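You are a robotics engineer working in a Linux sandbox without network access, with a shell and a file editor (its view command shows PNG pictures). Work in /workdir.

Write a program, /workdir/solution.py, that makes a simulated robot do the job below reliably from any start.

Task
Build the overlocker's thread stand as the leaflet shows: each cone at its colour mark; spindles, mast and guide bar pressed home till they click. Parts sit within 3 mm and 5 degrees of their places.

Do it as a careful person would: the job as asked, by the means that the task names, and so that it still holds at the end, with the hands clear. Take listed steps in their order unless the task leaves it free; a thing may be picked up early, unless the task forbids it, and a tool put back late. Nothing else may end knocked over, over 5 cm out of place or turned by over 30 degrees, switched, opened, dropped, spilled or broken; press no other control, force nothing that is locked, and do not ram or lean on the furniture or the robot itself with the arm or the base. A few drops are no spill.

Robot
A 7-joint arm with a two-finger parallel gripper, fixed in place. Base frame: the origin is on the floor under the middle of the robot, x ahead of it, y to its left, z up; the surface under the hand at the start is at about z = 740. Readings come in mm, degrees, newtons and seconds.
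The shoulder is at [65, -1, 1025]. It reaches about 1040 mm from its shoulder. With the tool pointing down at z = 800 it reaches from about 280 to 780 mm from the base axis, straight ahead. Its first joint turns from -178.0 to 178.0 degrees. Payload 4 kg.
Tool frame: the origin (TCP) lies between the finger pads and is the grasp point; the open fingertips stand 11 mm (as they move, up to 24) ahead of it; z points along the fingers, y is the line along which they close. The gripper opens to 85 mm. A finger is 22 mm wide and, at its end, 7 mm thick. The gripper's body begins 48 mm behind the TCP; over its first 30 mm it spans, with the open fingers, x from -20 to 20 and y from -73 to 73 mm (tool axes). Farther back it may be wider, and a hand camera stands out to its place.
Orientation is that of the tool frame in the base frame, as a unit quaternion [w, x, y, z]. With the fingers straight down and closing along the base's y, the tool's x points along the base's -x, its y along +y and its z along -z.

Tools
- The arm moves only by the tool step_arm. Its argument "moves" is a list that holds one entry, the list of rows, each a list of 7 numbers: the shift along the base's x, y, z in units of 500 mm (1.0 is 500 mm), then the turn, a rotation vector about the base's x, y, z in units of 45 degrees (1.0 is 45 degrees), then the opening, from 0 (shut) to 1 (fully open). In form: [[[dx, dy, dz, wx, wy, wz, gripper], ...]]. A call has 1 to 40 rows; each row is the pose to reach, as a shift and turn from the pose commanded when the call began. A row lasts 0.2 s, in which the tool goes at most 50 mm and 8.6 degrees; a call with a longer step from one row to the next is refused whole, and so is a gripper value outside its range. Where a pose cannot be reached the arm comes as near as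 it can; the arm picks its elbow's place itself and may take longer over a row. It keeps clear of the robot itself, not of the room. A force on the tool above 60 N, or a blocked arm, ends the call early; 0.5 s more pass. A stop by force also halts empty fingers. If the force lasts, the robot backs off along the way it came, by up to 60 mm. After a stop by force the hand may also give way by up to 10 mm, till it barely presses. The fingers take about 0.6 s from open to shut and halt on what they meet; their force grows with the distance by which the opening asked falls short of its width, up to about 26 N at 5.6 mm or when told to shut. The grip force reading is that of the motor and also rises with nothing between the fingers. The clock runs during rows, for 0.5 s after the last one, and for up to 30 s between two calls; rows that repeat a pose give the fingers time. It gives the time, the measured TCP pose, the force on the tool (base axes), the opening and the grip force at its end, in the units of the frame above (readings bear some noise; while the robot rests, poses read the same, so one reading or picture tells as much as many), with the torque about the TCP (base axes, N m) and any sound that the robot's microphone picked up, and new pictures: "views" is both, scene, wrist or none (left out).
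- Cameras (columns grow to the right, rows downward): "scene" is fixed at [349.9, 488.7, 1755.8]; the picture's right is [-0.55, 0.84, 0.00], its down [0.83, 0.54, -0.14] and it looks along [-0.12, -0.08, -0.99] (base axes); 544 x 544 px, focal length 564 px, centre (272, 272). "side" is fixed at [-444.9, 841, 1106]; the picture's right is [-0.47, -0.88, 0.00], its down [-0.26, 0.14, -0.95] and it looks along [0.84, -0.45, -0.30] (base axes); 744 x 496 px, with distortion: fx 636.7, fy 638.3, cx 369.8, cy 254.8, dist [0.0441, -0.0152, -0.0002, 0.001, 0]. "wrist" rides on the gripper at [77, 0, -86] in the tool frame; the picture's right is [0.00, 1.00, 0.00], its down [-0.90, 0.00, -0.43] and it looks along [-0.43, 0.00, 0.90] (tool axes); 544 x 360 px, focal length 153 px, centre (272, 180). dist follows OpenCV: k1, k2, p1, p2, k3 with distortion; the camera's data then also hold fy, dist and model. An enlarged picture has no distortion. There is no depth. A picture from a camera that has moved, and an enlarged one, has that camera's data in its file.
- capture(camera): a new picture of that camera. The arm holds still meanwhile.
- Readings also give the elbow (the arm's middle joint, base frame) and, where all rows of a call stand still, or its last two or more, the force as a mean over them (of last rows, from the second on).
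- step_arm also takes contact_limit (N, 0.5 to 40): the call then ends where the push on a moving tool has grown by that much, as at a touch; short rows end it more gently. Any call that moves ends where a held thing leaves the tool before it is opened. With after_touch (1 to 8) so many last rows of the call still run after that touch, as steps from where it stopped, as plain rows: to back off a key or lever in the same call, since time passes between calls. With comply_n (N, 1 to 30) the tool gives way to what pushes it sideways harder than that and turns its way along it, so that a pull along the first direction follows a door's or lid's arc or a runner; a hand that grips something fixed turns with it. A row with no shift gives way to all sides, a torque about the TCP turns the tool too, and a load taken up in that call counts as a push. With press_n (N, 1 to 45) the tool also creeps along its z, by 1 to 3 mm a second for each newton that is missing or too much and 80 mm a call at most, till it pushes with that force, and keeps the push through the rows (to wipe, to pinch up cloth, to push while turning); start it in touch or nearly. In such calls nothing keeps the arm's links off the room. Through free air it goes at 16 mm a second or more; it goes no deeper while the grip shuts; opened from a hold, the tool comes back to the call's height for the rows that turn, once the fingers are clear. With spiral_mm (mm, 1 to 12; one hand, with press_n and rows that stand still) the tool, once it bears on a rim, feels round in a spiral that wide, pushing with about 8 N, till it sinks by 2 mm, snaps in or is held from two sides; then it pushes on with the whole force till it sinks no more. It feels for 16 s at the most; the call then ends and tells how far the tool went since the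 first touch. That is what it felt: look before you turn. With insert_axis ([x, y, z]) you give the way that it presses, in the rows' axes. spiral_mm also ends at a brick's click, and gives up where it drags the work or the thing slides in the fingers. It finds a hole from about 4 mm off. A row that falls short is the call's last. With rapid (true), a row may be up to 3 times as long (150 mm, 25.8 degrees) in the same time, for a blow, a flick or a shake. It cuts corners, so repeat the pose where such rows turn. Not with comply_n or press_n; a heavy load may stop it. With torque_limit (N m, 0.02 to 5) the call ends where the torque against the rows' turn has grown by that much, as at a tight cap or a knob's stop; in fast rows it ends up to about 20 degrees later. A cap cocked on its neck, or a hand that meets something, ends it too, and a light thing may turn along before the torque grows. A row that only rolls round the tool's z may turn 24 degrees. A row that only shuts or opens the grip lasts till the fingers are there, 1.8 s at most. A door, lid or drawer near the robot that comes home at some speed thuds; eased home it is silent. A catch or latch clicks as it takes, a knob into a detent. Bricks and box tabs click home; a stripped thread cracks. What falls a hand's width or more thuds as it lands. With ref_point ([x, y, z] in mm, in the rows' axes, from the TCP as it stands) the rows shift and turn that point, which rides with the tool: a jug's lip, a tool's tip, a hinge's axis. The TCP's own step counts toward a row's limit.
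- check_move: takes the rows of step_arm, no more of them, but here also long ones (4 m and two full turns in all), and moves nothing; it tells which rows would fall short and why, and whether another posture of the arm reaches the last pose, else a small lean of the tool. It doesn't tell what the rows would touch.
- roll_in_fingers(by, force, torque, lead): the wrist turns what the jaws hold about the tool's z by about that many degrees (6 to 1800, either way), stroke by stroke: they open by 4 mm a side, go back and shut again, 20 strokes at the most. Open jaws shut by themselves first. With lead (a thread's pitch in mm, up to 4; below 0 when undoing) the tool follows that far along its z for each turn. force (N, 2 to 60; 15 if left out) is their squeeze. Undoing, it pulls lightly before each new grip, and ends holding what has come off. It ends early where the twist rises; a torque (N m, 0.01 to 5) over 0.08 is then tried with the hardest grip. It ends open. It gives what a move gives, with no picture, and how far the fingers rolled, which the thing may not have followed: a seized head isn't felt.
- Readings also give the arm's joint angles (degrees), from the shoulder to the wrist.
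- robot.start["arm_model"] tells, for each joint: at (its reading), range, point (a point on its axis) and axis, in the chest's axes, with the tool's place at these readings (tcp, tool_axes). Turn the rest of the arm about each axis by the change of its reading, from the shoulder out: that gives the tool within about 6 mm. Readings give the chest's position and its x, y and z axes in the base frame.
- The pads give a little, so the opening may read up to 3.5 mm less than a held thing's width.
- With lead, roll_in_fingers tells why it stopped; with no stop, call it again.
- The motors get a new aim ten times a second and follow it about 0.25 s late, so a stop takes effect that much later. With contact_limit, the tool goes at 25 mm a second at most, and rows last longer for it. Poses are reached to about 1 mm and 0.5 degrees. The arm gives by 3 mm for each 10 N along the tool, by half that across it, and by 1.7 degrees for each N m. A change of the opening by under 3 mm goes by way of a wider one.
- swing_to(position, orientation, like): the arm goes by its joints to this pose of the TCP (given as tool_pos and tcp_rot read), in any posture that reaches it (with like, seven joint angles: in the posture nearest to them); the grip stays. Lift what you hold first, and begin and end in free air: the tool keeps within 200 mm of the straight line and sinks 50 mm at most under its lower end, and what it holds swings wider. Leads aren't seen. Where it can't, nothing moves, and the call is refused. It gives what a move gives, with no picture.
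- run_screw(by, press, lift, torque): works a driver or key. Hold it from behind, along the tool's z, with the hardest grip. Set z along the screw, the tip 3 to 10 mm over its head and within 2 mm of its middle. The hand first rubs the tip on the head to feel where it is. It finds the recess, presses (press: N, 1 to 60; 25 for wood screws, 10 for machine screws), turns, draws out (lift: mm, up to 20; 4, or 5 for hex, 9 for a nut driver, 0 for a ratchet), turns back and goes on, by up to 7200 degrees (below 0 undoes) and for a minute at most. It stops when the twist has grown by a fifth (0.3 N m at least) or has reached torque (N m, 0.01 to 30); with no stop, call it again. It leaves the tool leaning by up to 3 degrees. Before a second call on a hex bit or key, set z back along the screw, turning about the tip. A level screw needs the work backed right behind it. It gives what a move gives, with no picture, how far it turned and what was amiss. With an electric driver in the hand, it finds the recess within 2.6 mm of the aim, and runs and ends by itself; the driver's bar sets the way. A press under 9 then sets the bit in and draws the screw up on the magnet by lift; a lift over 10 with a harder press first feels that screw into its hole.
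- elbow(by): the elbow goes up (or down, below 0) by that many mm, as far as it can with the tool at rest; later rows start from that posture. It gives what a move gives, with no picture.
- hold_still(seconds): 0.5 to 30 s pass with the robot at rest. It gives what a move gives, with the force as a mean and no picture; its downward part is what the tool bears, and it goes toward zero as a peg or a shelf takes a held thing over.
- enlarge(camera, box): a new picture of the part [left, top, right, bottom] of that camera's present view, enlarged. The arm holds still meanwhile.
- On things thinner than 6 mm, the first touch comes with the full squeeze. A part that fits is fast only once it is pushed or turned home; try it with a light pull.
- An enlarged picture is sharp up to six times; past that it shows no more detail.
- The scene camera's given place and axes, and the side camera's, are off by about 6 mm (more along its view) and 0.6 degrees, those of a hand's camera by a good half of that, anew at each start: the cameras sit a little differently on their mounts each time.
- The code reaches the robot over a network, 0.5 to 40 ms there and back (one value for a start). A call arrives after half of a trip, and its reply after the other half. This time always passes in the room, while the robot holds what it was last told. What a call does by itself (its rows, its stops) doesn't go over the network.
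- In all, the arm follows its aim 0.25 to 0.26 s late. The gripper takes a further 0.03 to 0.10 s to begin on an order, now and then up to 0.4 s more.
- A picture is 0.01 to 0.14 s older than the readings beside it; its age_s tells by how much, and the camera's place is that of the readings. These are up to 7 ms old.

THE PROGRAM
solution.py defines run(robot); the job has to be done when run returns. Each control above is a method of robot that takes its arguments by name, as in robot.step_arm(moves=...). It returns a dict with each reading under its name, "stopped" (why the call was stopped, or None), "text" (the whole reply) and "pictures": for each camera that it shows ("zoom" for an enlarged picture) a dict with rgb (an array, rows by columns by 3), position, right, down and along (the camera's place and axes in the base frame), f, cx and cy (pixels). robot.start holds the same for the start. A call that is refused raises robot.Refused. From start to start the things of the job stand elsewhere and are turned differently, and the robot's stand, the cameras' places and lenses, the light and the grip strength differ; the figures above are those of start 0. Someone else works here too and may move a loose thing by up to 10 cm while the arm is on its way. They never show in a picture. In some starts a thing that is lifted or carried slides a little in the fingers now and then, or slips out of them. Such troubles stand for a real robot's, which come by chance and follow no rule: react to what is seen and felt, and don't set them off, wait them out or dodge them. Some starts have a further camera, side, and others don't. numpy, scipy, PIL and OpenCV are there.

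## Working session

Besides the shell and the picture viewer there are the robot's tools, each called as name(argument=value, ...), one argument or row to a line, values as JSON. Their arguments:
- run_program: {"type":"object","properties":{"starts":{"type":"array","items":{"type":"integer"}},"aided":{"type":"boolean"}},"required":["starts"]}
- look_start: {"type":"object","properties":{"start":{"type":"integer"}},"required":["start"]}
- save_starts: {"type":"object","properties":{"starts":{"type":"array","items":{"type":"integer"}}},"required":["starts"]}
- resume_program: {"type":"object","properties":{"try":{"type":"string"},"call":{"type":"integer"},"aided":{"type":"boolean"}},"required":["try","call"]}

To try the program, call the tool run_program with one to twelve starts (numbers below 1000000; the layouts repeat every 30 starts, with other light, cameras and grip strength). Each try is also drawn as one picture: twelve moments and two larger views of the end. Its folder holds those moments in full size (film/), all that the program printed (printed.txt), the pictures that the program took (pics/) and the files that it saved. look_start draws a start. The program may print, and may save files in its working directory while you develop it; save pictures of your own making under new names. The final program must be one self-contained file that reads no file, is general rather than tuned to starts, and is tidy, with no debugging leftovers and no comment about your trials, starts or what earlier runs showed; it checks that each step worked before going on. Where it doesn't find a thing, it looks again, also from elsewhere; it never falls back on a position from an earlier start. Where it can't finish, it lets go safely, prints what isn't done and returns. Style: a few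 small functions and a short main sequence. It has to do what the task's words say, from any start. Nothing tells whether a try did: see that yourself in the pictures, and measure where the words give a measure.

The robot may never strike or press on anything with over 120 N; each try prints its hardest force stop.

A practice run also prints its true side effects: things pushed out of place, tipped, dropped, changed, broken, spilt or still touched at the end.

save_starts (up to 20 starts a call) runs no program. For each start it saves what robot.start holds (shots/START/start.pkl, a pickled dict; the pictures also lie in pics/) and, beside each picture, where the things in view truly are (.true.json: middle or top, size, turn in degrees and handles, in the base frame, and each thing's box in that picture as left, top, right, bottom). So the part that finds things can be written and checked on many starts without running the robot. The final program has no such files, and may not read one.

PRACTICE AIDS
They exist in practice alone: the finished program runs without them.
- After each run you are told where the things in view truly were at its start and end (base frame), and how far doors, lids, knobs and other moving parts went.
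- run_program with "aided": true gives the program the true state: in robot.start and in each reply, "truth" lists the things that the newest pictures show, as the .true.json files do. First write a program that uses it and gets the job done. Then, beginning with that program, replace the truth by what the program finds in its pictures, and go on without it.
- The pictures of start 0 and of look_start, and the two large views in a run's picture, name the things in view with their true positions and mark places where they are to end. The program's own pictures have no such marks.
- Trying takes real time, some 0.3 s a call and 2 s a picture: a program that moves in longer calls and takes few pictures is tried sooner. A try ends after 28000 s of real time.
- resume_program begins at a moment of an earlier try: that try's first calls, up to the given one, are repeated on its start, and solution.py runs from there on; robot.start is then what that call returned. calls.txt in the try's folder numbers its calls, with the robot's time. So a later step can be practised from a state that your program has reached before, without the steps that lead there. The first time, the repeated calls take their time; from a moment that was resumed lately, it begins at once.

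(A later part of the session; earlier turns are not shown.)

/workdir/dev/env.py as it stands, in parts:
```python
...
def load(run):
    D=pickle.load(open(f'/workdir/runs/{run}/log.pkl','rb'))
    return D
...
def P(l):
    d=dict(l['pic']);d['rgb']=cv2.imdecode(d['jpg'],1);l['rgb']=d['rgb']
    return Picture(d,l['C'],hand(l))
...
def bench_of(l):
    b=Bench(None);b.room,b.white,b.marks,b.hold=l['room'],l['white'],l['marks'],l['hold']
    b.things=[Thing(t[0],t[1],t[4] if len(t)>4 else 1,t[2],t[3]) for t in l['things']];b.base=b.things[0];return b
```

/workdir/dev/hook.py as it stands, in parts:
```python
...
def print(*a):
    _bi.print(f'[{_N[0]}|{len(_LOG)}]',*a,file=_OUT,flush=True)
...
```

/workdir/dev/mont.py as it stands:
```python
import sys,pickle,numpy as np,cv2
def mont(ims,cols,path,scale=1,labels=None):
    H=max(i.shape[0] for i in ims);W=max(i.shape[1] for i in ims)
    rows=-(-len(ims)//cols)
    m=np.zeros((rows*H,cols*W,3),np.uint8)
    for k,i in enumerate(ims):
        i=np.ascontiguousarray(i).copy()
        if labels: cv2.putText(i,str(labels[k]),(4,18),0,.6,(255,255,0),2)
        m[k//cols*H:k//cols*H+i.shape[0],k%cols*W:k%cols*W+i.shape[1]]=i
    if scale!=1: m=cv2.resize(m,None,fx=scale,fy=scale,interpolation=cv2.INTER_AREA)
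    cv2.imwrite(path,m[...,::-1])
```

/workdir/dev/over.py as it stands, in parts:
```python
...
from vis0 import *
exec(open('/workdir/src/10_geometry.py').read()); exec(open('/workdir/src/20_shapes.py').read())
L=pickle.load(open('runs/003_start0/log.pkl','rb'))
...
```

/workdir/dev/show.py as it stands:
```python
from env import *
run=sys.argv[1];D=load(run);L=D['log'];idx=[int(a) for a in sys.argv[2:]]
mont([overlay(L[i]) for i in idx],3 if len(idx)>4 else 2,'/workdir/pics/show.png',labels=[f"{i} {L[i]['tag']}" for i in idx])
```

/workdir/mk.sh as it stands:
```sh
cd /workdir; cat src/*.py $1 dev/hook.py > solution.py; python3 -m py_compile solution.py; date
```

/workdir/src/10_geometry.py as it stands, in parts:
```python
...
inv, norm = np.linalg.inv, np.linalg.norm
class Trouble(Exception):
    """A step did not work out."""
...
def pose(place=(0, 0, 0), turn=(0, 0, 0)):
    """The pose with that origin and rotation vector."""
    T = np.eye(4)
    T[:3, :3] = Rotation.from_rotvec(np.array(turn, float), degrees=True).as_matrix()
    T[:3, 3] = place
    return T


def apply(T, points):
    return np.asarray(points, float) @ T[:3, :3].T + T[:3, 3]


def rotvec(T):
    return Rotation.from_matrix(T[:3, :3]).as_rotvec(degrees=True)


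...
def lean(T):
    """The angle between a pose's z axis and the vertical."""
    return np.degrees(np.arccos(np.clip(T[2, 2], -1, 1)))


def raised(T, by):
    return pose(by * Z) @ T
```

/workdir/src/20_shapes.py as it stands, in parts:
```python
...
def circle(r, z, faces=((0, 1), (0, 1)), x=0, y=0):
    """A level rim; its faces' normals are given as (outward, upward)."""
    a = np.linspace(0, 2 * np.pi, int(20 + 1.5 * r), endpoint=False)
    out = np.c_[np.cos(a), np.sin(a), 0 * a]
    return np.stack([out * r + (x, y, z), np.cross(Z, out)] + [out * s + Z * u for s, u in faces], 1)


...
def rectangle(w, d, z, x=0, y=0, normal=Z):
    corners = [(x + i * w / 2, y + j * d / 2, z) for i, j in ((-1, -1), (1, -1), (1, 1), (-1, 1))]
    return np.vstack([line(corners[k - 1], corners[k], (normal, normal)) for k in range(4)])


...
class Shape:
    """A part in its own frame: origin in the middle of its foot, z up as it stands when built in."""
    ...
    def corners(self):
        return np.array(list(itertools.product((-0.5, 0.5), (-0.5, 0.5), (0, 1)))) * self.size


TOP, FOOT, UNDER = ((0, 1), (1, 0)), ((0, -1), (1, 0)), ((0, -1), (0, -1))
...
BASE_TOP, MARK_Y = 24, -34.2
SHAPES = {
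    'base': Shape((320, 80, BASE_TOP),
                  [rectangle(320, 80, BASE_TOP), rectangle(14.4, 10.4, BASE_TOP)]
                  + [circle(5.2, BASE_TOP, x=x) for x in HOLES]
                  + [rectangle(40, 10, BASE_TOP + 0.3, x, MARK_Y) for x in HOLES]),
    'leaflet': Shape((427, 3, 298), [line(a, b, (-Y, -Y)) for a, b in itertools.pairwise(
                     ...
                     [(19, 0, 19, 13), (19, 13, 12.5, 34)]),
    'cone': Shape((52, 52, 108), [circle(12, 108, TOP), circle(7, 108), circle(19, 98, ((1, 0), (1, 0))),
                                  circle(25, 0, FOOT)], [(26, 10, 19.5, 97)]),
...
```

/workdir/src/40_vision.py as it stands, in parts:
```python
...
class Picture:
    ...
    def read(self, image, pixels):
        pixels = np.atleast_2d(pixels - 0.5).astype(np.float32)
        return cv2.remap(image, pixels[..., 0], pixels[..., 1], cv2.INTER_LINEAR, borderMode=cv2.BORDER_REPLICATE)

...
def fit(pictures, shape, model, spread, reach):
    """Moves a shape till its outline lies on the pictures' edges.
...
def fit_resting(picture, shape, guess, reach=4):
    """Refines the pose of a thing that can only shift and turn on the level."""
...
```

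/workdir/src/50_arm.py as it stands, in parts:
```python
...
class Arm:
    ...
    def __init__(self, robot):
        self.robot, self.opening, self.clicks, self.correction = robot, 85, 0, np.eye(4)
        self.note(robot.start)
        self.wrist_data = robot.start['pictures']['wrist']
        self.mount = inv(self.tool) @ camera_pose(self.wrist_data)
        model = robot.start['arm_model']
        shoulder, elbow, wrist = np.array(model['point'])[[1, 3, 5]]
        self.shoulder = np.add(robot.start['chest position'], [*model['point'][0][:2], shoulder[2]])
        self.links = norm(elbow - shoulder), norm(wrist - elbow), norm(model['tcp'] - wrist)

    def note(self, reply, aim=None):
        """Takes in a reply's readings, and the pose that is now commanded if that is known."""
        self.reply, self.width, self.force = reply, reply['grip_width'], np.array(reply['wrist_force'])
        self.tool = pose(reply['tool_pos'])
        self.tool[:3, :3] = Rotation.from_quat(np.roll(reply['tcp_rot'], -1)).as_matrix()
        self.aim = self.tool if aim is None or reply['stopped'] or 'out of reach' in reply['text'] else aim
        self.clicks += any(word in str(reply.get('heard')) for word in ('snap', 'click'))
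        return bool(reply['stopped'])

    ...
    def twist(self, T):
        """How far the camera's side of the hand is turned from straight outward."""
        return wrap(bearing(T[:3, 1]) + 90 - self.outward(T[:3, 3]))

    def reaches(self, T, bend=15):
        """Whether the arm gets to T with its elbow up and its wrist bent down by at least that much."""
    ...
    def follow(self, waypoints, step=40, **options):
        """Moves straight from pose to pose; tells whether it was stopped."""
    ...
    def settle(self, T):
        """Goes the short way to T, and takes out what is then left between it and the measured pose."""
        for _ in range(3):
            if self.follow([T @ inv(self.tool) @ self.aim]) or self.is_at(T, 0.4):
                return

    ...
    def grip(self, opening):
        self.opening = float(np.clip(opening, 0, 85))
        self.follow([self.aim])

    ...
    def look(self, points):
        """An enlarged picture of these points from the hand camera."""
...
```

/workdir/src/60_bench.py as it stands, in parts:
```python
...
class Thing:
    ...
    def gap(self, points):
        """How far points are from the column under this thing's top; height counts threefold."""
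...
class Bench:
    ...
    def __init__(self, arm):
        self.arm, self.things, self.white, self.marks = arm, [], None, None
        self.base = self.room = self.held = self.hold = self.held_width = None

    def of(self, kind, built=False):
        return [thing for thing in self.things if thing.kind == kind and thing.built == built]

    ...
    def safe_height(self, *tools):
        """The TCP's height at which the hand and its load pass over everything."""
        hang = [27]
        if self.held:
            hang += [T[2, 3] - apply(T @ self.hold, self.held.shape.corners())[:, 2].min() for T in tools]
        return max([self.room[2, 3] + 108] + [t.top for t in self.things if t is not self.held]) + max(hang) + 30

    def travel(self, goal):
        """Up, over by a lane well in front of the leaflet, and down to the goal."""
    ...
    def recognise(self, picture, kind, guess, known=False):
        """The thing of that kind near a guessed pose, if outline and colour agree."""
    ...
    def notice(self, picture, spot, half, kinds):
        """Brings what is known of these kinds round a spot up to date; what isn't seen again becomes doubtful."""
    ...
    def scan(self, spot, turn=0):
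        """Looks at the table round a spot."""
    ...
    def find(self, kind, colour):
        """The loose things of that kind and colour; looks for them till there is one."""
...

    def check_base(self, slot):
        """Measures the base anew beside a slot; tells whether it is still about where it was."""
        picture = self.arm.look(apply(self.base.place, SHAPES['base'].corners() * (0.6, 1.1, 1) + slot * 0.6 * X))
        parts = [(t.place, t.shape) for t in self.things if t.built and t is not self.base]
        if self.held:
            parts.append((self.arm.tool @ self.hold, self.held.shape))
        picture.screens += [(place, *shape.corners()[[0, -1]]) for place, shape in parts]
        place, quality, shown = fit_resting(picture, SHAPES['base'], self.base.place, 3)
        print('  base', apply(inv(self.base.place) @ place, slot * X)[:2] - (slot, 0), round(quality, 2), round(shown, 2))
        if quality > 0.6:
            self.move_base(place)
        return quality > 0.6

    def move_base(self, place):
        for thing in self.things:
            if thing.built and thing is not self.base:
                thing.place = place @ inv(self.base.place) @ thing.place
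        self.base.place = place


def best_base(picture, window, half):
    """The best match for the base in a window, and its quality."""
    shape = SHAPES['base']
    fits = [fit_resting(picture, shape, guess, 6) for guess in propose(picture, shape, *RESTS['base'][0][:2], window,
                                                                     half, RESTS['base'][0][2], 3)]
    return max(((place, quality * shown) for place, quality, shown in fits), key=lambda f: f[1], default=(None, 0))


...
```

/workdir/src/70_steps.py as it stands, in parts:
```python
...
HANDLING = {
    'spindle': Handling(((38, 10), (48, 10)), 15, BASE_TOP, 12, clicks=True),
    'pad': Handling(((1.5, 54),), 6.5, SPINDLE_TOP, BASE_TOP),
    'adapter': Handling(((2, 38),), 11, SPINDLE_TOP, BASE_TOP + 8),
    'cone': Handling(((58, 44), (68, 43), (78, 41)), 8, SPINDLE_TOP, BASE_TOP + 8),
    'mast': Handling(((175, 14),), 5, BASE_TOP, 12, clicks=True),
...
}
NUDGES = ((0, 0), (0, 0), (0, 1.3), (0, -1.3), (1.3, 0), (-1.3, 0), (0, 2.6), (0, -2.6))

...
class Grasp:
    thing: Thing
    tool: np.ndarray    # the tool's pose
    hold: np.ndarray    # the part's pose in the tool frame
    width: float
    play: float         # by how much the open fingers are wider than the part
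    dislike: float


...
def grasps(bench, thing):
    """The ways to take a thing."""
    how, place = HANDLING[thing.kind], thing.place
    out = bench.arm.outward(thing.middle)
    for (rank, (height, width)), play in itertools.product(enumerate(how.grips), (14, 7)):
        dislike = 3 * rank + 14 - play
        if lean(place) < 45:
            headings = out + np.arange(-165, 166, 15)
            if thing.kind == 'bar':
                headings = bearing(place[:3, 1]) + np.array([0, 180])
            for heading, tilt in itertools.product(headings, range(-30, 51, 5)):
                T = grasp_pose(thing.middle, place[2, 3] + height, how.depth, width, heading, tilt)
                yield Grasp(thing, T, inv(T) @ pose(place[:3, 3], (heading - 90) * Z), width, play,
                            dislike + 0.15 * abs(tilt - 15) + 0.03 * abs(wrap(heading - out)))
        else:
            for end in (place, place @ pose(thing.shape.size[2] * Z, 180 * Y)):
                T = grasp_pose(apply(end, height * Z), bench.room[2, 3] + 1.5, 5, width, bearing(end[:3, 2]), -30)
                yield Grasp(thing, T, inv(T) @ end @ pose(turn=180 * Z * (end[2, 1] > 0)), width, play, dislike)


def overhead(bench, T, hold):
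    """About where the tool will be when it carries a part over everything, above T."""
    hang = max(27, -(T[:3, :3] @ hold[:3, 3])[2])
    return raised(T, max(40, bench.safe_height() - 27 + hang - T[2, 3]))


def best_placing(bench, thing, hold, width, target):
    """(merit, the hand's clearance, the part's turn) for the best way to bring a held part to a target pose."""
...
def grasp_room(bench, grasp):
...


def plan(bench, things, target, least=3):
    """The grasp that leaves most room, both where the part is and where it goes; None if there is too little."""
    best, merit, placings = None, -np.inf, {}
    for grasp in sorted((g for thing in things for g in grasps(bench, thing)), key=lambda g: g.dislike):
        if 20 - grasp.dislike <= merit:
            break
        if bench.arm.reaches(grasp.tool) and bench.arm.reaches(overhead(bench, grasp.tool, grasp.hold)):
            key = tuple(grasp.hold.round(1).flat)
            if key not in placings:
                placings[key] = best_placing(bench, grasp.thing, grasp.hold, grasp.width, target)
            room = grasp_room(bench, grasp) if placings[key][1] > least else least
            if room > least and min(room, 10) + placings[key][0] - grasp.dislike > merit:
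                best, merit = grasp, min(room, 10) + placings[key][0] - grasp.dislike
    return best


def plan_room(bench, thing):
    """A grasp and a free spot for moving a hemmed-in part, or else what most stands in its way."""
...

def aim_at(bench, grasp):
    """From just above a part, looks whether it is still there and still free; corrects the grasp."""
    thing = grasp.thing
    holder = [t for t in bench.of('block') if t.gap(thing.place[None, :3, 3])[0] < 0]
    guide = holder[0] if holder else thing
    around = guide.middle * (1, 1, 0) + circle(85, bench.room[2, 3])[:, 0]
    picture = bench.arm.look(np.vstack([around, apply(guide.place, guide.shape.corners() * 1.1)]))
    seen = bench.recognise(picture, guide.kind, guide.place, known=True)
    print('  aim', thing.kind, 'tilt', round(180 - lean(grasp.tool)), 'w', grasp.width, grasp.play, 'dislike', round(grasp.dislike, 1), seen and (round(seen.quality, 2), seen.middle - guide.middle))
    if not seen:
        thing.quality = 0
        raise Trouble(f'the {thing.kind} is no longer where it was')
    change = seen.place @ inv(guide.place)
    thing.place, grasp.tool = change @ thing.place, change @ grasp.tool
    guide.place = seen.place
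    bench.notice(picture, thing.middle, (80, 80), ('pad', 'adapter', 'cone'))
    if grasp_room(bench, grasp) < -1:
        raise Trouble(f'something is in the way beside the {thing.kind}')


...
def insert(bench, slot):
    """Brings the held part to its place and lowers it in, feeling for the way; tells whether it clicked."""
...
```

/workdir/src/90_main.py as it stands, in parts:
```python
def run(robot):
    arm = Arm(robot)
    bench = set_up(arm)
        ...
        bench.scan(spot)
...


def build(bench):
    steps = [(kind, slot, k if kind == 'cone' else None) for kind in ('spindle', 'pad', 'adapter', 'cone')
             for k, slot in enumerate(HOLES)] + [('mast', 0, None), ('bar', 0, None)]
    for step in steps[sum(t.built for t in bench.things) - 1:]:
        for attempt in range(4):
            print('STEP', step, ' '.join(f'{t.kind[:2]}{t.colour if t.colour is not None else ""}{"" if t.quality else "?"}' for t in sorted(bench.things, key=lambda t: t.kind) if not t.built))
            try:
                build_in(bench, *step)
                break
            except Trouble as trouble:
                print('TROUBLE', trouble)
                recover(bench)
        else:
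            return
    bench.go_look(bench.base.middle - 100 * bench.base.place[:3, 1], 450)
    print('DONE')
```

```bash
cd /workdir; cat runs/014_start2/out.txt | cut -c1-200 | sed 's/  */ /g'; cd dev;  python3 show.py 014_start2 11 12 15 16 17 18 20 22 24
```

```text
[13|5] leaflet 0.31174582
[13|5] [-7.3 72. 0. ] [715.86 153.14 740. ]
[25|11] aim mast tilt 30 w 14 14 dislike 0 (np.float64(0.91), array([0.42, 0.46, 0. ]))
[33|11] gripped 14.0 [-0.3 0.2 -0.1] 21.2 room 6.374380200016844
[36|12] hold [-0.5 -0.14 2.84] [-0.02 -0.44 -0.09] 0.73 0.77 14.0 SLID
[38|13] base [-0. 0.36] 0.0 0.01
[41|13] start aim [-0.07 0.83 28.9 ] foot [-0.47 0.76 28.2 ] [0.19 0.2 0.09] F [ 0.43 -0.37 -0.9 ] M [-0.02 0.05 0.01] 14.0 0
[42|13] 0 aim [-0.07 0.83 27.4 ] foot [ 0.2 0.88 26.8 ] [ 0.2 0.01 -0.03] F [ 0.92 -0.24 -1.3 ] M [-0.03 -0. 0.01] 14.0 0
[43|13] 1 aim [-0.07 0.83 25.9 ] foot [ 0.17 1.28 25.6 ] [ 0.2 0.01 -0.03] F [-0.93 0.44 -1.2 ] M [-0.02 -0.02 0.01] 14.0 0
[44|13] 2 aim [-0.07 0.83 24.4 ] foot [ 0.09 1.07 24.3 ] [ 0.2 0.01 -0.03] F [-0.32 0.28 -0.9 ] M [-0.03 -0.01 0.06] 14.0 0
[45|13] 3 aim [-0.07 0.83 22.9 ] foot [-0.12 1.16 22.9 ] [ 0.2 0.01 -0.03] F [-0.29 -0.22 -1. ] M [ 0. 0. -0.01] 14.0 0
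[46|13] 4 aim [-0.07 0.83 21.4 ] foot [-0.48 1.45 21.1 ] [0.2 0.1 0.03] F [-0.19 -0.21 -0.9 ] M [-0.02 0.01 -0.01] 14.0 0
[47|13] 5 aim [-0.07 0.83 19.9 ] foot [ 0.26 1.48 19.6 ] [ 0.2 0.01 -0.03] F [ 0.07 0.41 -1.4 ] M [-0. 0.02 0. ] 14.0 0
[49|14] 6 aim [-0.07 0.83 18.4 ] foot [ 0.16 1.48 18.1 ] [ 0.2 0.01 -0.03] F [ 0.18 0.31 -1.2 ] M [-0.07 0.01 0. ] 14.0 0
[50|14] 7 aim [-0.07 0.83 16.9 ] foot [-0.09 1.57 16.7 ] [0.2 0.1 0.03] F [ 0.31 -0.08 -0.9 ] M [-0.01 0.01 -0.02] 14.0 0
[51|14] 8 aim [-0.07 0.83 15.4 ] foot [ 0.11 0.77 14.9 ] [ 0.2 0.01 -0.03] F [-0.72 0.25 -0.8 ] M [-0.02 0.02 0. ] 14.0 0
[52|14] 9 aim [-0.07 0.83 13.9 ] foot [-0.25 1.06 13.4 ] [0.2 0.1 0.03] F [ 0.56 0.54 -0.1 ] M [-0.02 -0.03 0. ] 14.0 0
[53|14] 10 aim [-0.07 0.83 12.4 ] foot [-0.01 1.06 12.1 ] [ 0.2 0.01 -0.03] F [-0.31 0.08 -0.9 ] M [0.01 0.01 0. ] 14.0 0
[54|14] 11 aim [-0.07 0.83 10.9 ] foot [-0.46 1.15 11.7 ] [0.2 0.1 0.03] F [ 0.43 -0.47 2.3 ] M [ 0.02 -0.01 -0.02] 14.0 0
[55|14] 12 aim [-0.07 0.83 9.4 ] foot [-0.28 1.76 11.37] [0.35 0.11 0.03] F [ 0.54 -0.56 4. ] M [-0.03 -0.01 -0.03] 14.0 0
[57|15] !! step_arm heard: snap
[57|15] 13 aim [-0.07 0.83 7.9 ] foot [-0.22 4.28 10.59] [0.61 0.12 0.03] F [-1. 1.44 3.7 ] M [ 0.11 -0.1 0.05] 14.0 1
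[59|17] hold [-0.16 -0.13 -0.62] [ 0.01 -0.41 -0.01] 0.87 0.87 14.0 
[62|18] seat [-0.49 0.48 -1.75 -0.08 0.08 0. ] 0.85 0.89
[64|18] pressed [ 0.29 -0.76 250.65] [-1.3 -0.2 1.6] 0
[66|19] seat [ 0.02 -0.71 -0.1 0.22 0.02 0. ] 0.94 0.67
[68|20] aim bar tilt 15 w 32 14 dislike 0.5 (np.float64(0.78), array([-0.11, 0.12, 0. ]))
[76|20] gripped 32.0 [-0.6 0.3 1.6] 20.3 room 15.58228369676587
[79|21] hold [ 0.17 -0.66 0.43] [0.16 0.21 0.09] 0.83 0.83 32.0 
[81|22] base [-0.07 0.15] 0.92 0.55
[84|22] start aim [ -0.33 -0.46 268.59] foot [ -0.08 -0.55 268.25] [ 0.21 0.13 -0.2 ] F [-0.44 0.57 -0.6 ] M [ 0.04 0.05 -0.04] 32.0 1
[85|22] 0 aim [ -0.33 -0.46 267.09] foot [ 0.29 -0.43 266.94] [ 0.21 0.02 -0.22] F [ 0.52 -0.27 -0.1 ] M [-0.02 -0.03 -0.04] 32.0 0
[86|22] 1 aim [ -0.33 -0.46 265.59] foot [ -0.64 0.01 265.34] [ 0.21 0.02 -0.22] F [ 0.2 0.01 -0.2 ] M [-0.05 0.01 0.01] 32.0 0
[87|22] 2 aim [ -0.33 -0.46 264.09] foot [ -0.65 0.11 262.84] [ 0.21 0.02 -0.22] F [ 0.46 0.63 -0.4 ] M [0.01 0.01 0.03] 32.0 0
[88|22] 3 aim [ -0.33 -0.46 262.59] foot [ -0.52 0.02 261.85] [ 0.21 0.13 -0.2 ] F [-0.25 0.78 -0.4 ] M [-0. 0.04 0. ] 32.0 0
[89|22] 4 aim [ -0.33 -0.46 261.09] foot [ -0.82 -0. 260.55] [ 0.21 0.13 -0.2 ] F [-0.35 -0.83 -0.6 ] M [ 0.02 -0.01 0.03] 32.0 0
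[90|22] 5 aim [ -0.33 -0.46 259.59] foot [ -0.82 0.1 259.45] [ 0.21 0.13 -0.2 ] F [ 0.2 0.01 -0.6 ] M [ 0.04 -0.01 0.01] 32.0 0
[91|22] 6 aim [ -0.33 -0.46 258.09] foot [ -0.31 -0.07 257.35] [ 0.21 0.13 -0.2 ] F [-0.57 0.96 -0.8 ] M [ 0.01 -0.01 -0.02] 32.0 0
[92|22] 7 aim [ -0.33 -0.46 256.59] foot [ -0.14 0.04 256.04] [ 0.21 0.02 -0.22] F [0.98 0.37 0.3 ] M [-0. 0.01 0. ] 32.0 0
[93|22] 8 aim [ -0.33 -0.46 255.09] foot [ 0.11 -0.74 254.14] [ 0.21 0.02 -0.22] F [0.66 0.65 0.5 ] M [-0.02 -0.01 -0.01] 32.0 0
[94|22] 9 aim [ -0.33 -0.46 253.59] foot [ -0.36 -0.77 253.05] [ 0.21 0.13 -0.2 ] F [ 0.74 0.85 -0.8 ] M [-0.03 -0. -0.01] 32.0 0
[95|22] !! step_arm heard: snap
[95|22] 10 aim [ -0.33 -0.46 252.09] foot [ 0.02 -0.55 252.05] [ 0.21 0.13 -0.2 ] F [0.31 1.32 2.1 ] M [ 0.01 -0.04 -0.02] 32.0 1
[96|23] hold [ 0.15 -0.03 -0.06] [-0.05 -0.09 0.01] 0.87 0.87 32.0 
[99|24] seat [-0.02 0.18 0.13 -0.05 0.02 0. ] 0.82 0.98
```

View /workdir/pics/show.png

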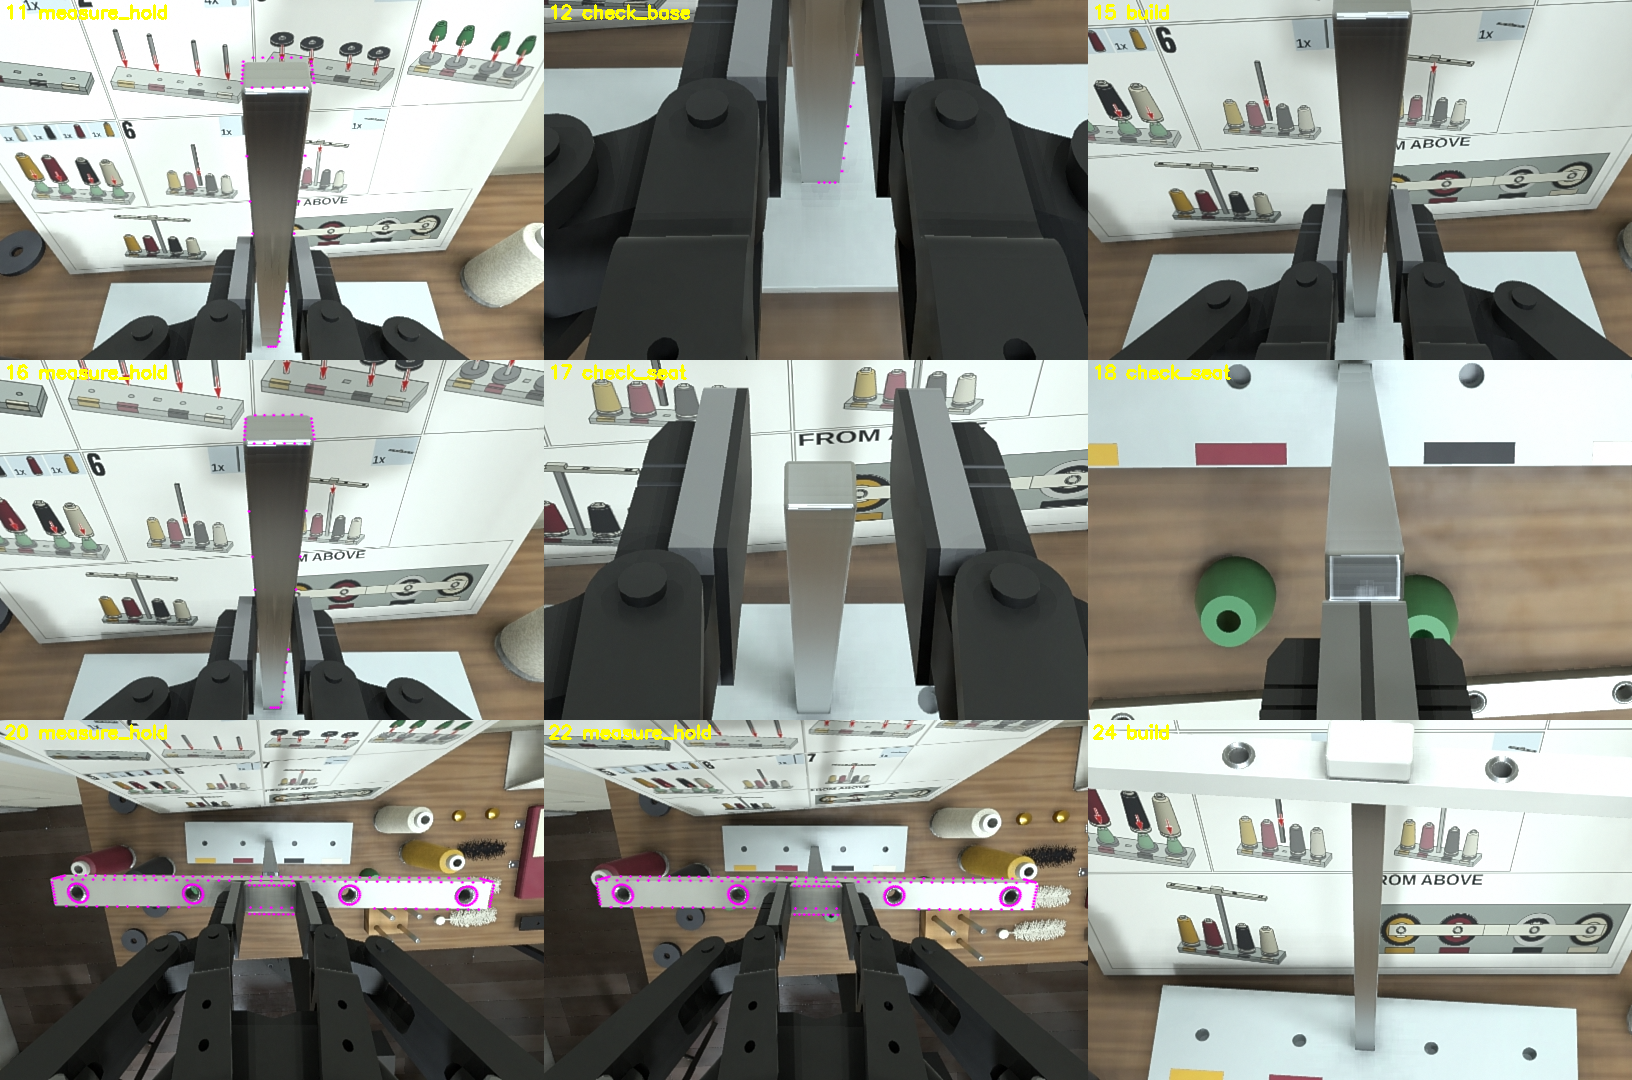

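```bash
cd /workdir/dev; cat > t1.py <<'E'
from env import *
names=dict(spindle='spindle',pad='felt pad',adapter='cone adapter',cone='thread cone')
for run in sys.argv[1:]:
    L=load(run)['log']
    for i,l in enumerate(L):
        if l['tag']=='measure_hold' and l['held'] in names and l['truth']:
            m=apply(l['tool']@l['hold'],SHAPES[l['held']].size[2]/2*Z)
            c=[np.array(t['centre']) for t in l['truth'] if t['name'].endswith(names[l['held']])]
            if not c: continue
            c=min(c,key=lambda p:norm(p-m));d=c-m
            if 2.6<norm(d)<60: print(run,i,l['held'],'world',d,'tool',d@l['tool'][:3,:3],l['width'])
E
python3 t1.py 006_start0 009_start1 009_start2 012_start2 012_start19; python3 - <<'E'
import sys;sys.path.insert(0,'/workdir/dev')
from env import *
L=load('012_start2')['log'];print(L[20]['truth'][0],L[20]['truth'][1])
# cone rim calibration from seat pictures
for run in ('012_start2','012_start19'):
  L=load(run)['log']
  for i,l in enumerate(L):
    if l['tag']=='check_seat' and l['things'][-1][0]=='cone':
        p=P(l);T=l['things'][-1][1];o=[]
        for r,z in((12,108),(7,108),(19,98),(12,99)):
            sh=Shape((52,52,108),[circle(r,z)])
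            x,q,s=fit([p],sh,lambda x,p:(p.camera,T@pose((x[0],x[1],0))@np.diag([1+x[2]/r,1+x[2]/r,1,1])),(2,2,1),1.5)
            o.append(f'r{r+x[2]:.2f} ({x[0]:.1f},{x[1]:.1f}) q{q:.2f}')
        print(run,i,*o)
E
```

```text
006_start0 39 adapter world [-2.44 -2.65  1.6 ] tool [-3.06  0.17 -2.48] 36.0
006_start0 51 cone world [-11.99  10.29 -22.41] tool [-12.28 -15.82  18.73] 29.9
009_start1 23 spindle world [-24.75  25.19 -41.19] tool [-10.55 -35.52  39.63] 9.8
009_start2 13 spindle world [ 1.84 -0.58  3.05] tool [ 2.55  0.44 -2.52] 10.0
009_start2 25 spindle world [  3.05  37.37 -41.71] tool [-10.06 -37.47  40.5 ] 9.2
012_start2 23 spindle world [  2.63  36.56 -42.81] tool [-11.23 -36.58  41.38] 9.8
{'name': 'thread stand base', 'centre': [716.0, 153.0, 752.0], 'size': [320.0, 80.0, 24.0], 'yaw': -94.0, 'tilt': 0, 'foot_top_z': [740.0, 764.0]} {'name': 'felt pad', 'centre': [517.0, 464.0, 744.0], 'size': [54.0, 51.0, 8.0], 'yaw': 99.0, 'tilt': 0, 'foot_top_z': [740.0, 748.0]}
012_start2 69 r12.26 (0.4,-0.4) q0.92 r6.92 (0.4,-1.0) q1.00 r19.69 (0.4,-0.7) q0.94 r12.52 (0.5,-1.5) q0.58
012_start2 73 r12.70 (-0.1,0.4) q0.79 r6.90 (0.3,-0.7) q1.00 r19.65 (0.2,-0.5) q0.98 r12.58 (0.5,-1.2) q0.58
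012_start2 77 r12.80 (0.4,-0.7) q0.76 r6.91 (0.4,-1.9) q1.00 r19.66 (0.4,-1.6) q0.96 r11.17 (-0.2,-1.0) q0.50
012_start2 81 r11.79 (0.3,-1.4) q0.63 r6.38 (0.0,-0.1) q0.50 r18.80 (0.5,0.1) q0.42 r11.93 (0.7,0.1) q0.37
012_start19 63 r12.23 (-0.7,-0.3) q0.92 r6.89 (-0.8,-0.9) q1.00 r19.67 (-0.7,-0.7) q0.92 r12.48 (-0.7,-1.4) q0.58
012_start19 67 r12.66 (-0.5,-0.3) q0.84 r6.89 (-0.3,-1.4) q1.00 r19.64 (-0.3,-1.2) q0.96 r11.13 (-0.5,-0.3) q0.50
012_start19 71 r12.73 (0.8,-0.3) q0.82 r6.90 (0.8,-1.5) q1.00 r19.63 (0.8,-1.1) q0.98 r11.10 (0.5,-0.3) q0.50
012_start19 75 r12.69 (0.3,1.1) q0.55 r6.86 (-0.3,2.0) q1.00 r19.54 (-0.2,2.1) q0.94 r12.47 (0.2,1.6) q1.00
```

```bash
cd /workdir && python3 - <<'E'
p='src/20_shapes.py';s=open(p).read()
s=s.replace("[circle(12, 108, TOP), circle(7, 108), circle(19, 98, ((1, 0), (1, 0))),","[circle(12.3, 108, TOP), circle(6.9, 108), circle(19.6, 98, ((1, 0), (1, 0))),")
open(p,'w').write(s)

p='src/60_bench.py';s=open(p).read()
s=s.replace("""        self.base = self.room = self.held = self.hold = self.held_width = None
""","""        self.base = self.room = self.held = self.hold = self.grasp = None
        self.blocked = []
""")
old=s[s.index("    def check_base(self"):s.index("    def move_base(")]
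new='''    def check_base(self, slot=0, share=1.1):
        """Measures the base anew, from that share of its length round a slot; searches if it has been moved."""
        shape = SHAPES['base']
        picture = self.arm.look(apply(self.base.place, shape.corners() * (share, 1.1, 1) + slot * 0.6 * X))
        if self.held:
            picture.screens.append((self.arm.tool @ self.hold, *self.held.shape.corners()[[0, -1]]))
        always = list(picture.screens)
        for search in (False, True):
            if search:
                picture.screens = list(always)
                self.move_base(best_base(picture, self.base.place, (130, 130))[0])
            picture.screens = always + [(t.place, *t.shape.corners()[[0, -1]]) for t in self.things[1:] if t.built]
            place, quality, shown = fit_resting(picture, shape, self.base.place, 3)
            print('  base', search, apply(inv(self.base.place) @ place, slot * X)[:2] - (slot, 0), round(quality, 2), round(shown, 2))
            if shown < 0.05 or quality > 0.6:
                return self.move_base(place)
        raise Trouble('the base is not to be seen')

'''
new='''    def check_base(self, slot=0, share=1.1):
        """Measures the base anew, from that share of its length round a slot; tells whether it is still there."""
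        shape = SHAPES['base']
        picture = self.arm.look(apply(self.base.place, shape.corners() * (share, 1.1, 1) + slot * 0.6 * X))
        parts = [(t.place, t.shape) for t in self.things if t.built and t is not self.base]
        if self.held:
            parts.append((self.arm.tool @ self.hold, self.held.shape))
        picture.screens += [(place, *shape.corners()[[0, -1]]) for place, shape in parts]
        place, quality, shown = fit_resting(picture, shape, self.base.place, 3)
        print('  base', apply(inv(self.base.place) @ place, slot * X)[:2] - (slot, 0), round(quality, 2), round(shown, 2))
        if quality > 0.6:
            self.move_base(place)
        return quality > 0.6 or shown < 0.05

    def find_base(self):
        """Makes sure of the base's place, and searches round it if it has been moved."""
        if not self.check_base():
            picture = self.arm.look(apply(self.base.place, rectangle(520, 280, BASE_TOP)[:, 0]))
            last, (place, quality) = self.base.place, best_base(picture, self.base.place, (130, 130))
            self.move_base(place if quality else last)
            if not self.check_base():
                self.move_base(last)
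                raise Trouble('the base is not to be seen')

'''
s=s.replace(old,new)
open(p,'w').write(s)

p='src/70_steps.py';s=open(p).read()
s=s.replace('''    tool: np.ndarray    # the tool's pose
    hold: np.ndarray    # the part's pose in the tool frame
    width: float
    play: float         # by how much the open fingers are wider than the part
    dislike: float
''','''    at: np.ndarray      # the tool's pose in the frame of the part as it was seen
    hold: np.ndarray    # the part's pose in the tool frame, turned as it is to be built in
    width: float
    play: float         # by how much the open fingers are wider than the part
    dislike: float

    @property
    def tool(self):
        return self.thing.place @ self.at
''')
s=s.replace("yield Grasp(thing, T, inv(T) @ pose(place[:3, 3]","yield Grasp(thing, inv(place) @ T, inv(T) @ pose(place[:3, 3]")
s=s.replace("yield Grasp(thing, T, inv(T) @ end @ pose(turn=180 * Z * (end[2, 1] > 0)), width, play, dislike)","yield Grasp(thing, inv(place) @ T, inv(T) @ end @ pose(turn=180 * Z * (end[2, 1] > 0)), width, play,\n                            dislike)")
s=s.replace('''        if bench.arm.reaches(grasp.tool) and bench.arm.reaches(overhead(bench, grasp.tool, grasp.hold)):
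''','''        T = grasp.tool
        if any(norm((T - bad)[:3, 3]) < 20 and abs(T[:3, 1] @ bad[:3, 1]) > 0.8 for bad in bench.blocked):
            continue
        if bench.arm.reaches(T) and bench.arm.reaches(overhead(bench, T, grasp.hold)):
''')
i=s.index("def aim_at(")
s=s[:i]+'''def look_round(bench, grasp):
    """From well above a part, looks whether it is still there and still free."""
    thing = grasp.thing
    picture = bench.arm.look(thing.middle * (1, 1, 0) + circle(190, bench.room[2, 3])[:, 0])
    bench.notice(picture, thing.middle, (140, 140), ('pad', 'adapter', 'cone'))
    if thing not in bench.things:
        raise Trouble(f'the {thing.kind} is no longer where it was')
    if grasp_room(bench, grasp) < -1:
        raise Trouble(f'something is in the way beside the {thing.kind}')


def aim_at(bench, thing):
    """From just above a part, measures its place, or that of the block in which it stands."""
    holder = [t for t in bench.of('block') if t.gap(thing.place[None, :3, 3])[0] < 0]
    guide = holder[0] if holder else thing
    picture = bench.arm.look(apply(guide.place, guide.shape.corners() + 15 * np.sign(guide.shape.corners() - Z)))
    seen = bench.recognise(picture, guide.kind, guide.place, known=True)
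    print('  aim', thing.kind, seen and (round(float(seen.quality), 2), seen.middle - guide.middle))
    if not seen:
        thing.quality = 0
        raise Trouble(f'the {thing.kind} is no longer where it was')
    thing.place, guide.place = seen.place @ inv(guide.place) @ thing.place, seen.place


def pick(bench, grasp):
    """Takes up a part."""
    arm, thing = bench.arm, grasp.thing
    over = thing.top - grasp.tool[2, 3] + 32
    arm.opening = grasp.width + grasp.play
    print('  pick', thing.kind, apply(inv(bench.base.place), thing.middle), 'tilt', round(180 - lean(grasp.tool)), 'twist', round(arm.twist(grasp.tool)), 'w', grasp.width, grasp.play, 'room', round(grasp_room(bench, grasp)))
    bench.travel(raised(grasp.tool, max(over + 25, bench.safe_height() - grasp.tool[2, 3])))
    look_round(bench, grasp)
    bench.travel(raised(grasp.tool, over + 25))
    aim_at(bench, thing)
    arm.settle(raised(grasp.tool, over))
    if arm.follow([raised(arm.aim, grasp.tool[2, 3] - arm.tool[2, 3])], contact_limit=5):
        thing.quality = 0
        bench.blocked.append(grasp.tool)
        raise Trouble(f'the fingers met something beside the {thing.kind}')
    arm.settle(grasp.tool)
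    arm.grip(0)
    print('  gripped', arm.width, arm.force, arm.reply['grasp_force'], arm.reply['joint angles'])
    bench.held, bench.hold, bench.grasp = thing, inv(arm.tool) @ grasp.tool @ grasp.hold, grasp
    bench.things.remove(thing)
    check_grip(bench)
    arm.follow([raised(arm.aim, 25)], step=8)
    check_grip(bench)


def check_grip(bench):
    if not -5.5 < bench.arm.width - bench.grasp.width < 3.5:
        raise Trouble(f'the {bench.held.kind} is not firmly in the fingers')


def measure_hold(bench):
    """Looks how the part sits in the fingers; if it isn't as it was, tries the ways it can have slid."""
    arm, shape = bench.arm, bench.held.shape
    check_grip(bench)
    picture = arm.look(apply(arm.tool @ bench.hold, shape.corners() + 8 * np.sign(shape.corners() - Z)))

    def refit(hold):
        x, quality, shown = fit([picture], shape, lambda x, p: (p.camera, arm.tool @ pose(x[:3], x[3:]) @ hold),
                                (2, 1, 2, 0.5, 1.5, 0.5), 3)
        hold = pose(x[:3], x[3:]) @ hold
        slide = hold @ inv(bench.hold)
        doubt = 0.25 * norm(slide[:3, 3]) / bench.grasp.width + 0.004 * norm(rotvec(slide))
        return quality * min(1, shown / 0.4) - doubt, hold

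    quality, hold = refit(bench.hold)
    first = quality
    if quality < 0.76:
        slides = itertools.product((-8, -5, -2, 0, 2, 5, 8), (-8, -4, 0, 4, 8, 14, 20), (-12, -4, 0, 4, 12))
        quality, hold = max((refit(pose((dx, 0, dz + 10), pitch * Y) @ pose(-10 * Z) @ bench.hold)
                             for dx, dz, pitch in slides), key=lambda attempt: attempt[0])
    E = hold @ inv(bench.hold)
    print('  hold', E[:3, 3], rotvec(E), round(first, 2), round(quality, 2), arm.width, 'SLID' * bool(norm(E[:3, 3]) > 3))
    if quality < 0.5:
        raise Trouble(f'it is not clear how the {bench.held.kind} sits in the fingers')
    bench.hold = hold


def foot_height(bench):
    return (bench.arm.tool @ bench.hold)[2, 3] - bench.room[2, 3]


def lower(bench):
    """Lowers the held part till it meets something, slowly at the way in and at the seat."""
    arm, how, now = bench.arm, HANDLING[bench.held.kind], foot_height(bench)
    heights = np.r_[how.entry + 3:how.entry - 6:-1.3, how.entry - 6:how.seat + 3:-5, how.seat + 3:how.seat - 8:-1.3]
    arm.follow([raised(arm.aim, height - now) for height in heights if height < now], contact_limit=4)
    print('  down', (inv(bench.base.place) @ arm.tool @ bench.hold)[:3, 3], arm.force)
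    check_grip(bench)


def press(bench, goal):
    """Presses the held part down till it clicks or sinks, keeping the yielding arm over the goal."""
    arm, start = bench.arm, foot_height(bench)
    for _ in range(16):
        if arm.clicked or foot_height(bench) < start - 4 or norm(arm.force) > PRESS:
            break
        drift = (goal - arm.tool)[:3, 3] * (1, 1, 0)
        arm.follow([pose(0.6 * drift - 1.4 * Z) @ arm.aim])
    print('  press', _, (inv(bench.base.place) @ arm.tool @ bench.hold)[:3, 3], arm.force)
    check_grip(bench)


def seat(bench, goal):
    """Lowers and presses the held part; tells whether it went home, and lifts it out again if not."""
    arm, how = bench.arm, HANDLING[bench.held.kind]
    arm.clicked = False
    for _ in range(3):
        lower(bench)
        met = foot_height(bench)
        if not (arm.clicked if how.clicks else met < how.seat + 2.5):
            press(bench, goal)
        if arm.clicked if how.clicks else foot_height(bench) < how.seat + 2.5:
            return True
        if foot_height(bench) > met - 4:
            break
    deep = foot_height(bench) < how.seat + 2.5
    arm.follow([arm.tool])
    if arm.follow([raised(arm.aim, how.entry + 10 - foot_height(bench))], step=3, contact_limit=6) and deep:
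        return True
    if how.entry == BASE_TOP and 1.5 < abs(met - how.entry) < 6:
        sight = (bench.hold - arm.mount)[:3, 3]
        bench.hold = pose(sight * (how.entry - met) / (arm.tool[2, :3] @ sight)) @ bench.hold
    return False


def insert(bench, slot):
    """Brings the held part to its place and puts it in, feeling for the way."""
    arm, thing = bench.arm, bench.held
    how = HANDLING[thing.kind]

    def placing():
        _, room, turn = best_placing(bench, thing, bench.hold, bench.grasp.width, bench.base.place @ pose((slot, 0, how.seat)))
        if room < -1:
            raise Trouble(f'the hand has no room to put the {thing.kind} in')
        return turn

    def at(height, x=0, y=0):
        return bench.base.place @ pose((slot + x, y, height), turn * Z) @ inv(bench.hold)

    plain = {'spindle': (np.sign(slot) * 87 - slot, 0), 'mast': (0, -20)}.get(thing.kind, (0, 0))
    turn = placing()
    bench.travel(overhead(bench, at(how.entry, 0, -100), bench.hold))
    bench.find_base()
    bench.travel(at(how.entry + 30, *plain))
    print('  joints', arm.reply['joint angles'], 'turn', turn)
    for nudge in NUDGES:
        measure_hold(bench)
        placing()
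        arm.follow([at(how.entry + 30), at(how.entry + 10)])
        if not bench.check_base(slot, 0.6):
            raise Trouble('the base is no longer where it was')
        arm.settle(at(how.entry + 4, *nudge))
        if seat(bench, at(how.seat, *nudge)):
            thing.place = bench.base.place @ pose((slot, 0, how.seat))
            return
        arm.follow([at(how.entry + 30), at(how.entry + 30, *plain)])
    raise Trouble(f'the {thing.kind} does not go in')


def set_down(bench, place):
    """Lowers the held part to a pose on the table till it touches, and lets go."""
    arm, thing = bench.arm, bench.held
    bench.travel(raised(place, 45) @ inv(bench.hold))
    arm.follow([raised(arm.aim, -60)], step=4, contact_limit=4)
    thing.place = arm.tool @ bench.hold
    print('  set down', thing.kind, foot_height(bench))
    thing.place = place
    let_go(bench)


def let_go(bench):
    """Opens the fingers a little and lifts them clear of the part."""
    arm, thing = bench.arm, bench.held
    arm.follow([arm.tool])
    arm.grip(arm.width + 8)
    bench.things.append(thing)
    bench.held = None
    arm.follow([raised(arm.aim, thing.top + 45 - arm.tool[2, 3])], step=15)


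def is_seated(bench, thing):
    """Looks whether a part sits where it should."""
    picture = bench.arm.look(apply(thing.place, thing.shape.corners() * 1.15))
    x, quality, shown = fit([picture], thing.shape, lambda x, p: (p.camera, thing.place @ pose(x[:3], x[3:])),
                            (2, 2, 3, 1, 1, 0.01), 3)
    print('  seat', x, round(quality, 2), round(shown, 2))
    return quality > 0.5 and norm(x[:3]) < 4


def fetch(bench, kind, colour, target):
    """Takes up a part so that it can go to the target; first moves aside what hems it in."""
    for _ in range(4):
        things = bench.find(kind, colour)
        grasp = plan(bench, things, target)
        if grasp:
            break
        aside, spot = plan_room(bench, things[0])
        if not aside:
            break
        print('  ASIDE', aside.thing.kind, aside.thing.colour, apply(inv(bench.base.place), spot[:3, 3]))
        pick(bench, aside)
        set_down(bench, spot @ pose(turn=best_placing(bench, aside.thing, bench.hold, aside.width, spot)[2] * Z))
    grasp = grasp or plan(bench, things, target, least=0)
    if not grasp:
        raise Trouble(f'the hand has no room to take the {kind}')
    pick(bench, grasp)


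def build_in(bench, kind, slot, colour):
    fetch(bench, kind, colour, bench.base.place @ pose((slot, 0, HANDLING[kind].seat)))
    thing = bench.held
    insert(bench, slot)
    let_go(bench)
    thing.built = True
    if not is_seated(bench, thing):
        print('NOT SEATED')


def recover(bench):
    """Gets the hand empty and clear after a mishap, and looks what has become of its load."""
    arm, thing = bench.arm, bench.held
    print('  recover', arm.width, apply(inv(bench.base.place), arm.tool[:3, 3]), arm.reply['stopped'])
    if thing:
        arm.follow([arm.aim] * 3)
        arm.look(apply(arm.tool, circle(100, 30)[:, 0]))
        if arm.width > 4:
            set_down(bench, bench.grasp.tool @ bench.grasp.hold)
        else:
            thing.place, bench.held = pose((*arm.tool[:2, 3], bench.room[2, 3])), None
            bench.things.append(thing)
        thing.quality = 0
    arm.follow([raised(arm.aim, max(0, bench.safe_height() - arm.aim[2, 3]))], step=15)
    arm.grip(85)
    if thing:
        bench.scan(thing.middle)


'''
s=s.replace("NUDGES = (","PRESS = 11\nNUDGES = (")
open(p,'w').write(s)
p='src/50_arm.py';s=open(p).read()
s=s.replace("self.robot, self.opening, self.clicks, self.correction = robot, 85, 0, np.eye(4)","self.robot, self.opening, self.clicked, self.correction = robot, 85, False, np.eye(4)")
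s=s.replace("self.clicks += any(","self.clicked |= any(")
open(p,'w').write(s)
E
cat > dev/t2.py <<'E'
from env import *
# offline re-run of measure_hold on logged pictures
names=dict(spindle='spindle',pad='felt pad',adapter='cone adapter',cone='thread cone')
kinds=sys.argv[1].split(',')
for run in sys.argv[2:]:
    L=load(run)['log']
    for i,l in enumerate(L):
        if l['tag']=='measure_hold' and l['held'] in kinds:
            b=bench_of(l);b.held=Thing(l['held'],pose())
            class A: tool=l['tool'];width=l['width'];look=staticmethod(lambda pts:P(l))
            class G: width=HANDLING[l['held']].grips[0][1]
            b.arm,b.grasp=A,G;print(run,i,l['held'],end='')
            try: measure_hold(b)
            except Trouble as e: print(e)
E
cd dev; python3 t2.py spindle,cone,mast 012_start19 012_start2 009_start2 014_start2
```

```text
012_start19 11 spindle  hold [ 0.41 -0.53  0.02] [-0.11  0.12 -0.04] 0.84 0.84 10.1 
012_start19 15 spindle  hold [-0.82 -1.35 -0.98] [-0.32 -0.1  -0.06] 0.7 0.86 9.5 
012_start19 19 spindle  hold [-0.26 -1.07 -0.32] [-0.03  0.34 -0.01] 0.77 0.77 9.8 
012_start19 23 spindle  hold [-1.11 -0.38 -0.45] [-0.05  0.13 -0.01] 0.91 0.91 10.0 
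012_start19 55 cone  hold [ 0.91 -1.63 -1.13] [-0.78  0.13 -0.24] 0.8 0.8 44.3 
012_start19 61 cone  hold [ 0.38 -0.56 -0.86] [-0.13  0.45 -0.05] 0.84 0.84 44.9 
012_start19 65 cone  hold [ 0.97 -1.21 -1.14] [ 0.08 -0.05 -0.  ] 0.86 0.86 43.9 
012_start19 69 cone  hold [ 0.34 -0.74 -0.42] [-0.1   0.16 -0.04] 0.85 0.85 43.8 
012_start19 73 cone  hold [-1.26 -1.98  1.98] [ 0.2  -0.56  0.06] 0.9 0.9 44.5 SLID
012_start19 77 mast  hold [-0.08 -0.77 -0.33] [0.15 0.1  0.12] 0.78 0.78 14.1 
012_start2 11 spindle  hold [-0.03 -1.   -0.11] [0.13 0.19 0.02] 0.79 0.79 10.1 
012_start2 15 spindle  hold [ 0.43 -0.4  -0.01] [ 0.1  -0.17  0.02] 0.86 0.86 10.2 
012_start2 19 spindle  hold [-0.7  -1.21 -0.73] [ 0.02 -0.02 -0.01] 0.8 0.8 9.8 
012_start2 23 spindle  hold [-0.01 -1.48  0.42] [-0.14  0.25 -0.06] 0.83 0.83 9.8 
012_start2 39 cone  hold [ 0.05 -1.43 -0.86] [-0.53  0.3  -0.2 ] 0.75 0.81 44.9 
012_start2 41 cone  hold [-0.13 -0.68 -0.51] [-0.42  0.17 -0.13] 0.78 0.78 44.2 
012_start2 43 cone  hold [ 1.03 -1.25 -0.63] [-0.01  0.2  -0.03] 0.85 0.85 44.3 
012_start2 67 cone  hold [-0.16 -1.69 -0.87] [-0.14  0.39 -0.07] 0.83 0.83 43.7 
012_start2 71 cone  hold [ 1.2  -1.71 -1.47] [-0.39 -0.17 -0.14] 0.78 0.78 43.8 
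012_start2 75 cone  hold [ 1.19 -0.48 -1.1 ] [0.06 0.21 0.01] 0.85 0.85 45.0 
012_start2 79 cone  hold [ 0.81 -0.69 -1.69] [-0.38 -0.31 -0.12] 0.78 0.78 44.2 
012_start2 83 mast  hold [ 1.2 -1.7  2.5] [ 0.07 -0.57 -0.26] 0.32 0.8 14.0 SLID
009_start2 11 spindle  hold [-0.18 -0.74 -0.3 ] [0.17 0.12 0.03] 0.82 0.82 10.0 
009_start2 13 spindle  hold [ 0.78  0.19 -1.  ] [ 0.06 -1.05  0.02] 0.86 0.86 10.0 
009_start2 17 spindle  hold [-0.09 -0.64  0.12] [-0.21  0.18 -0.07] 0.87 0.87 10.1 
009_start2 21 spindle  hold [-0.47 -0.23 -0.32] [-0.05  0.15 -0.02] 0.82 0.82 9.9 
009_start2 25 spindle  hold [ 0.17 -0.66  0.13] [-0.34  0.15 -0.1 ] 0.95 0.95 9.2 
014_start2 11 mast  hold [-0.71 -0.01  2.74] [-0.09  1.11 -0.15] 0.73 0.81 14.0 
014_start2 16 mast  hold [-0.16 -0.13 -0.62] [ 0.01 -0.41 -0.01] 0.86 0.86 14.0 
```

```bash
cd /workdir && python3 - <<'E'
p='src/90_main.py';s=open(p).read()
s=s.replace("for attempt in range(4)","for attempt in range(6)")
open(p,'w').write(s)
E
sh mk.sh; python3 -m pyflakes solution.py 2>&1 | head
```

```text
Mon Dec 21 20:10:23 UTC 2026
python3.13: No module named pyflakes
```

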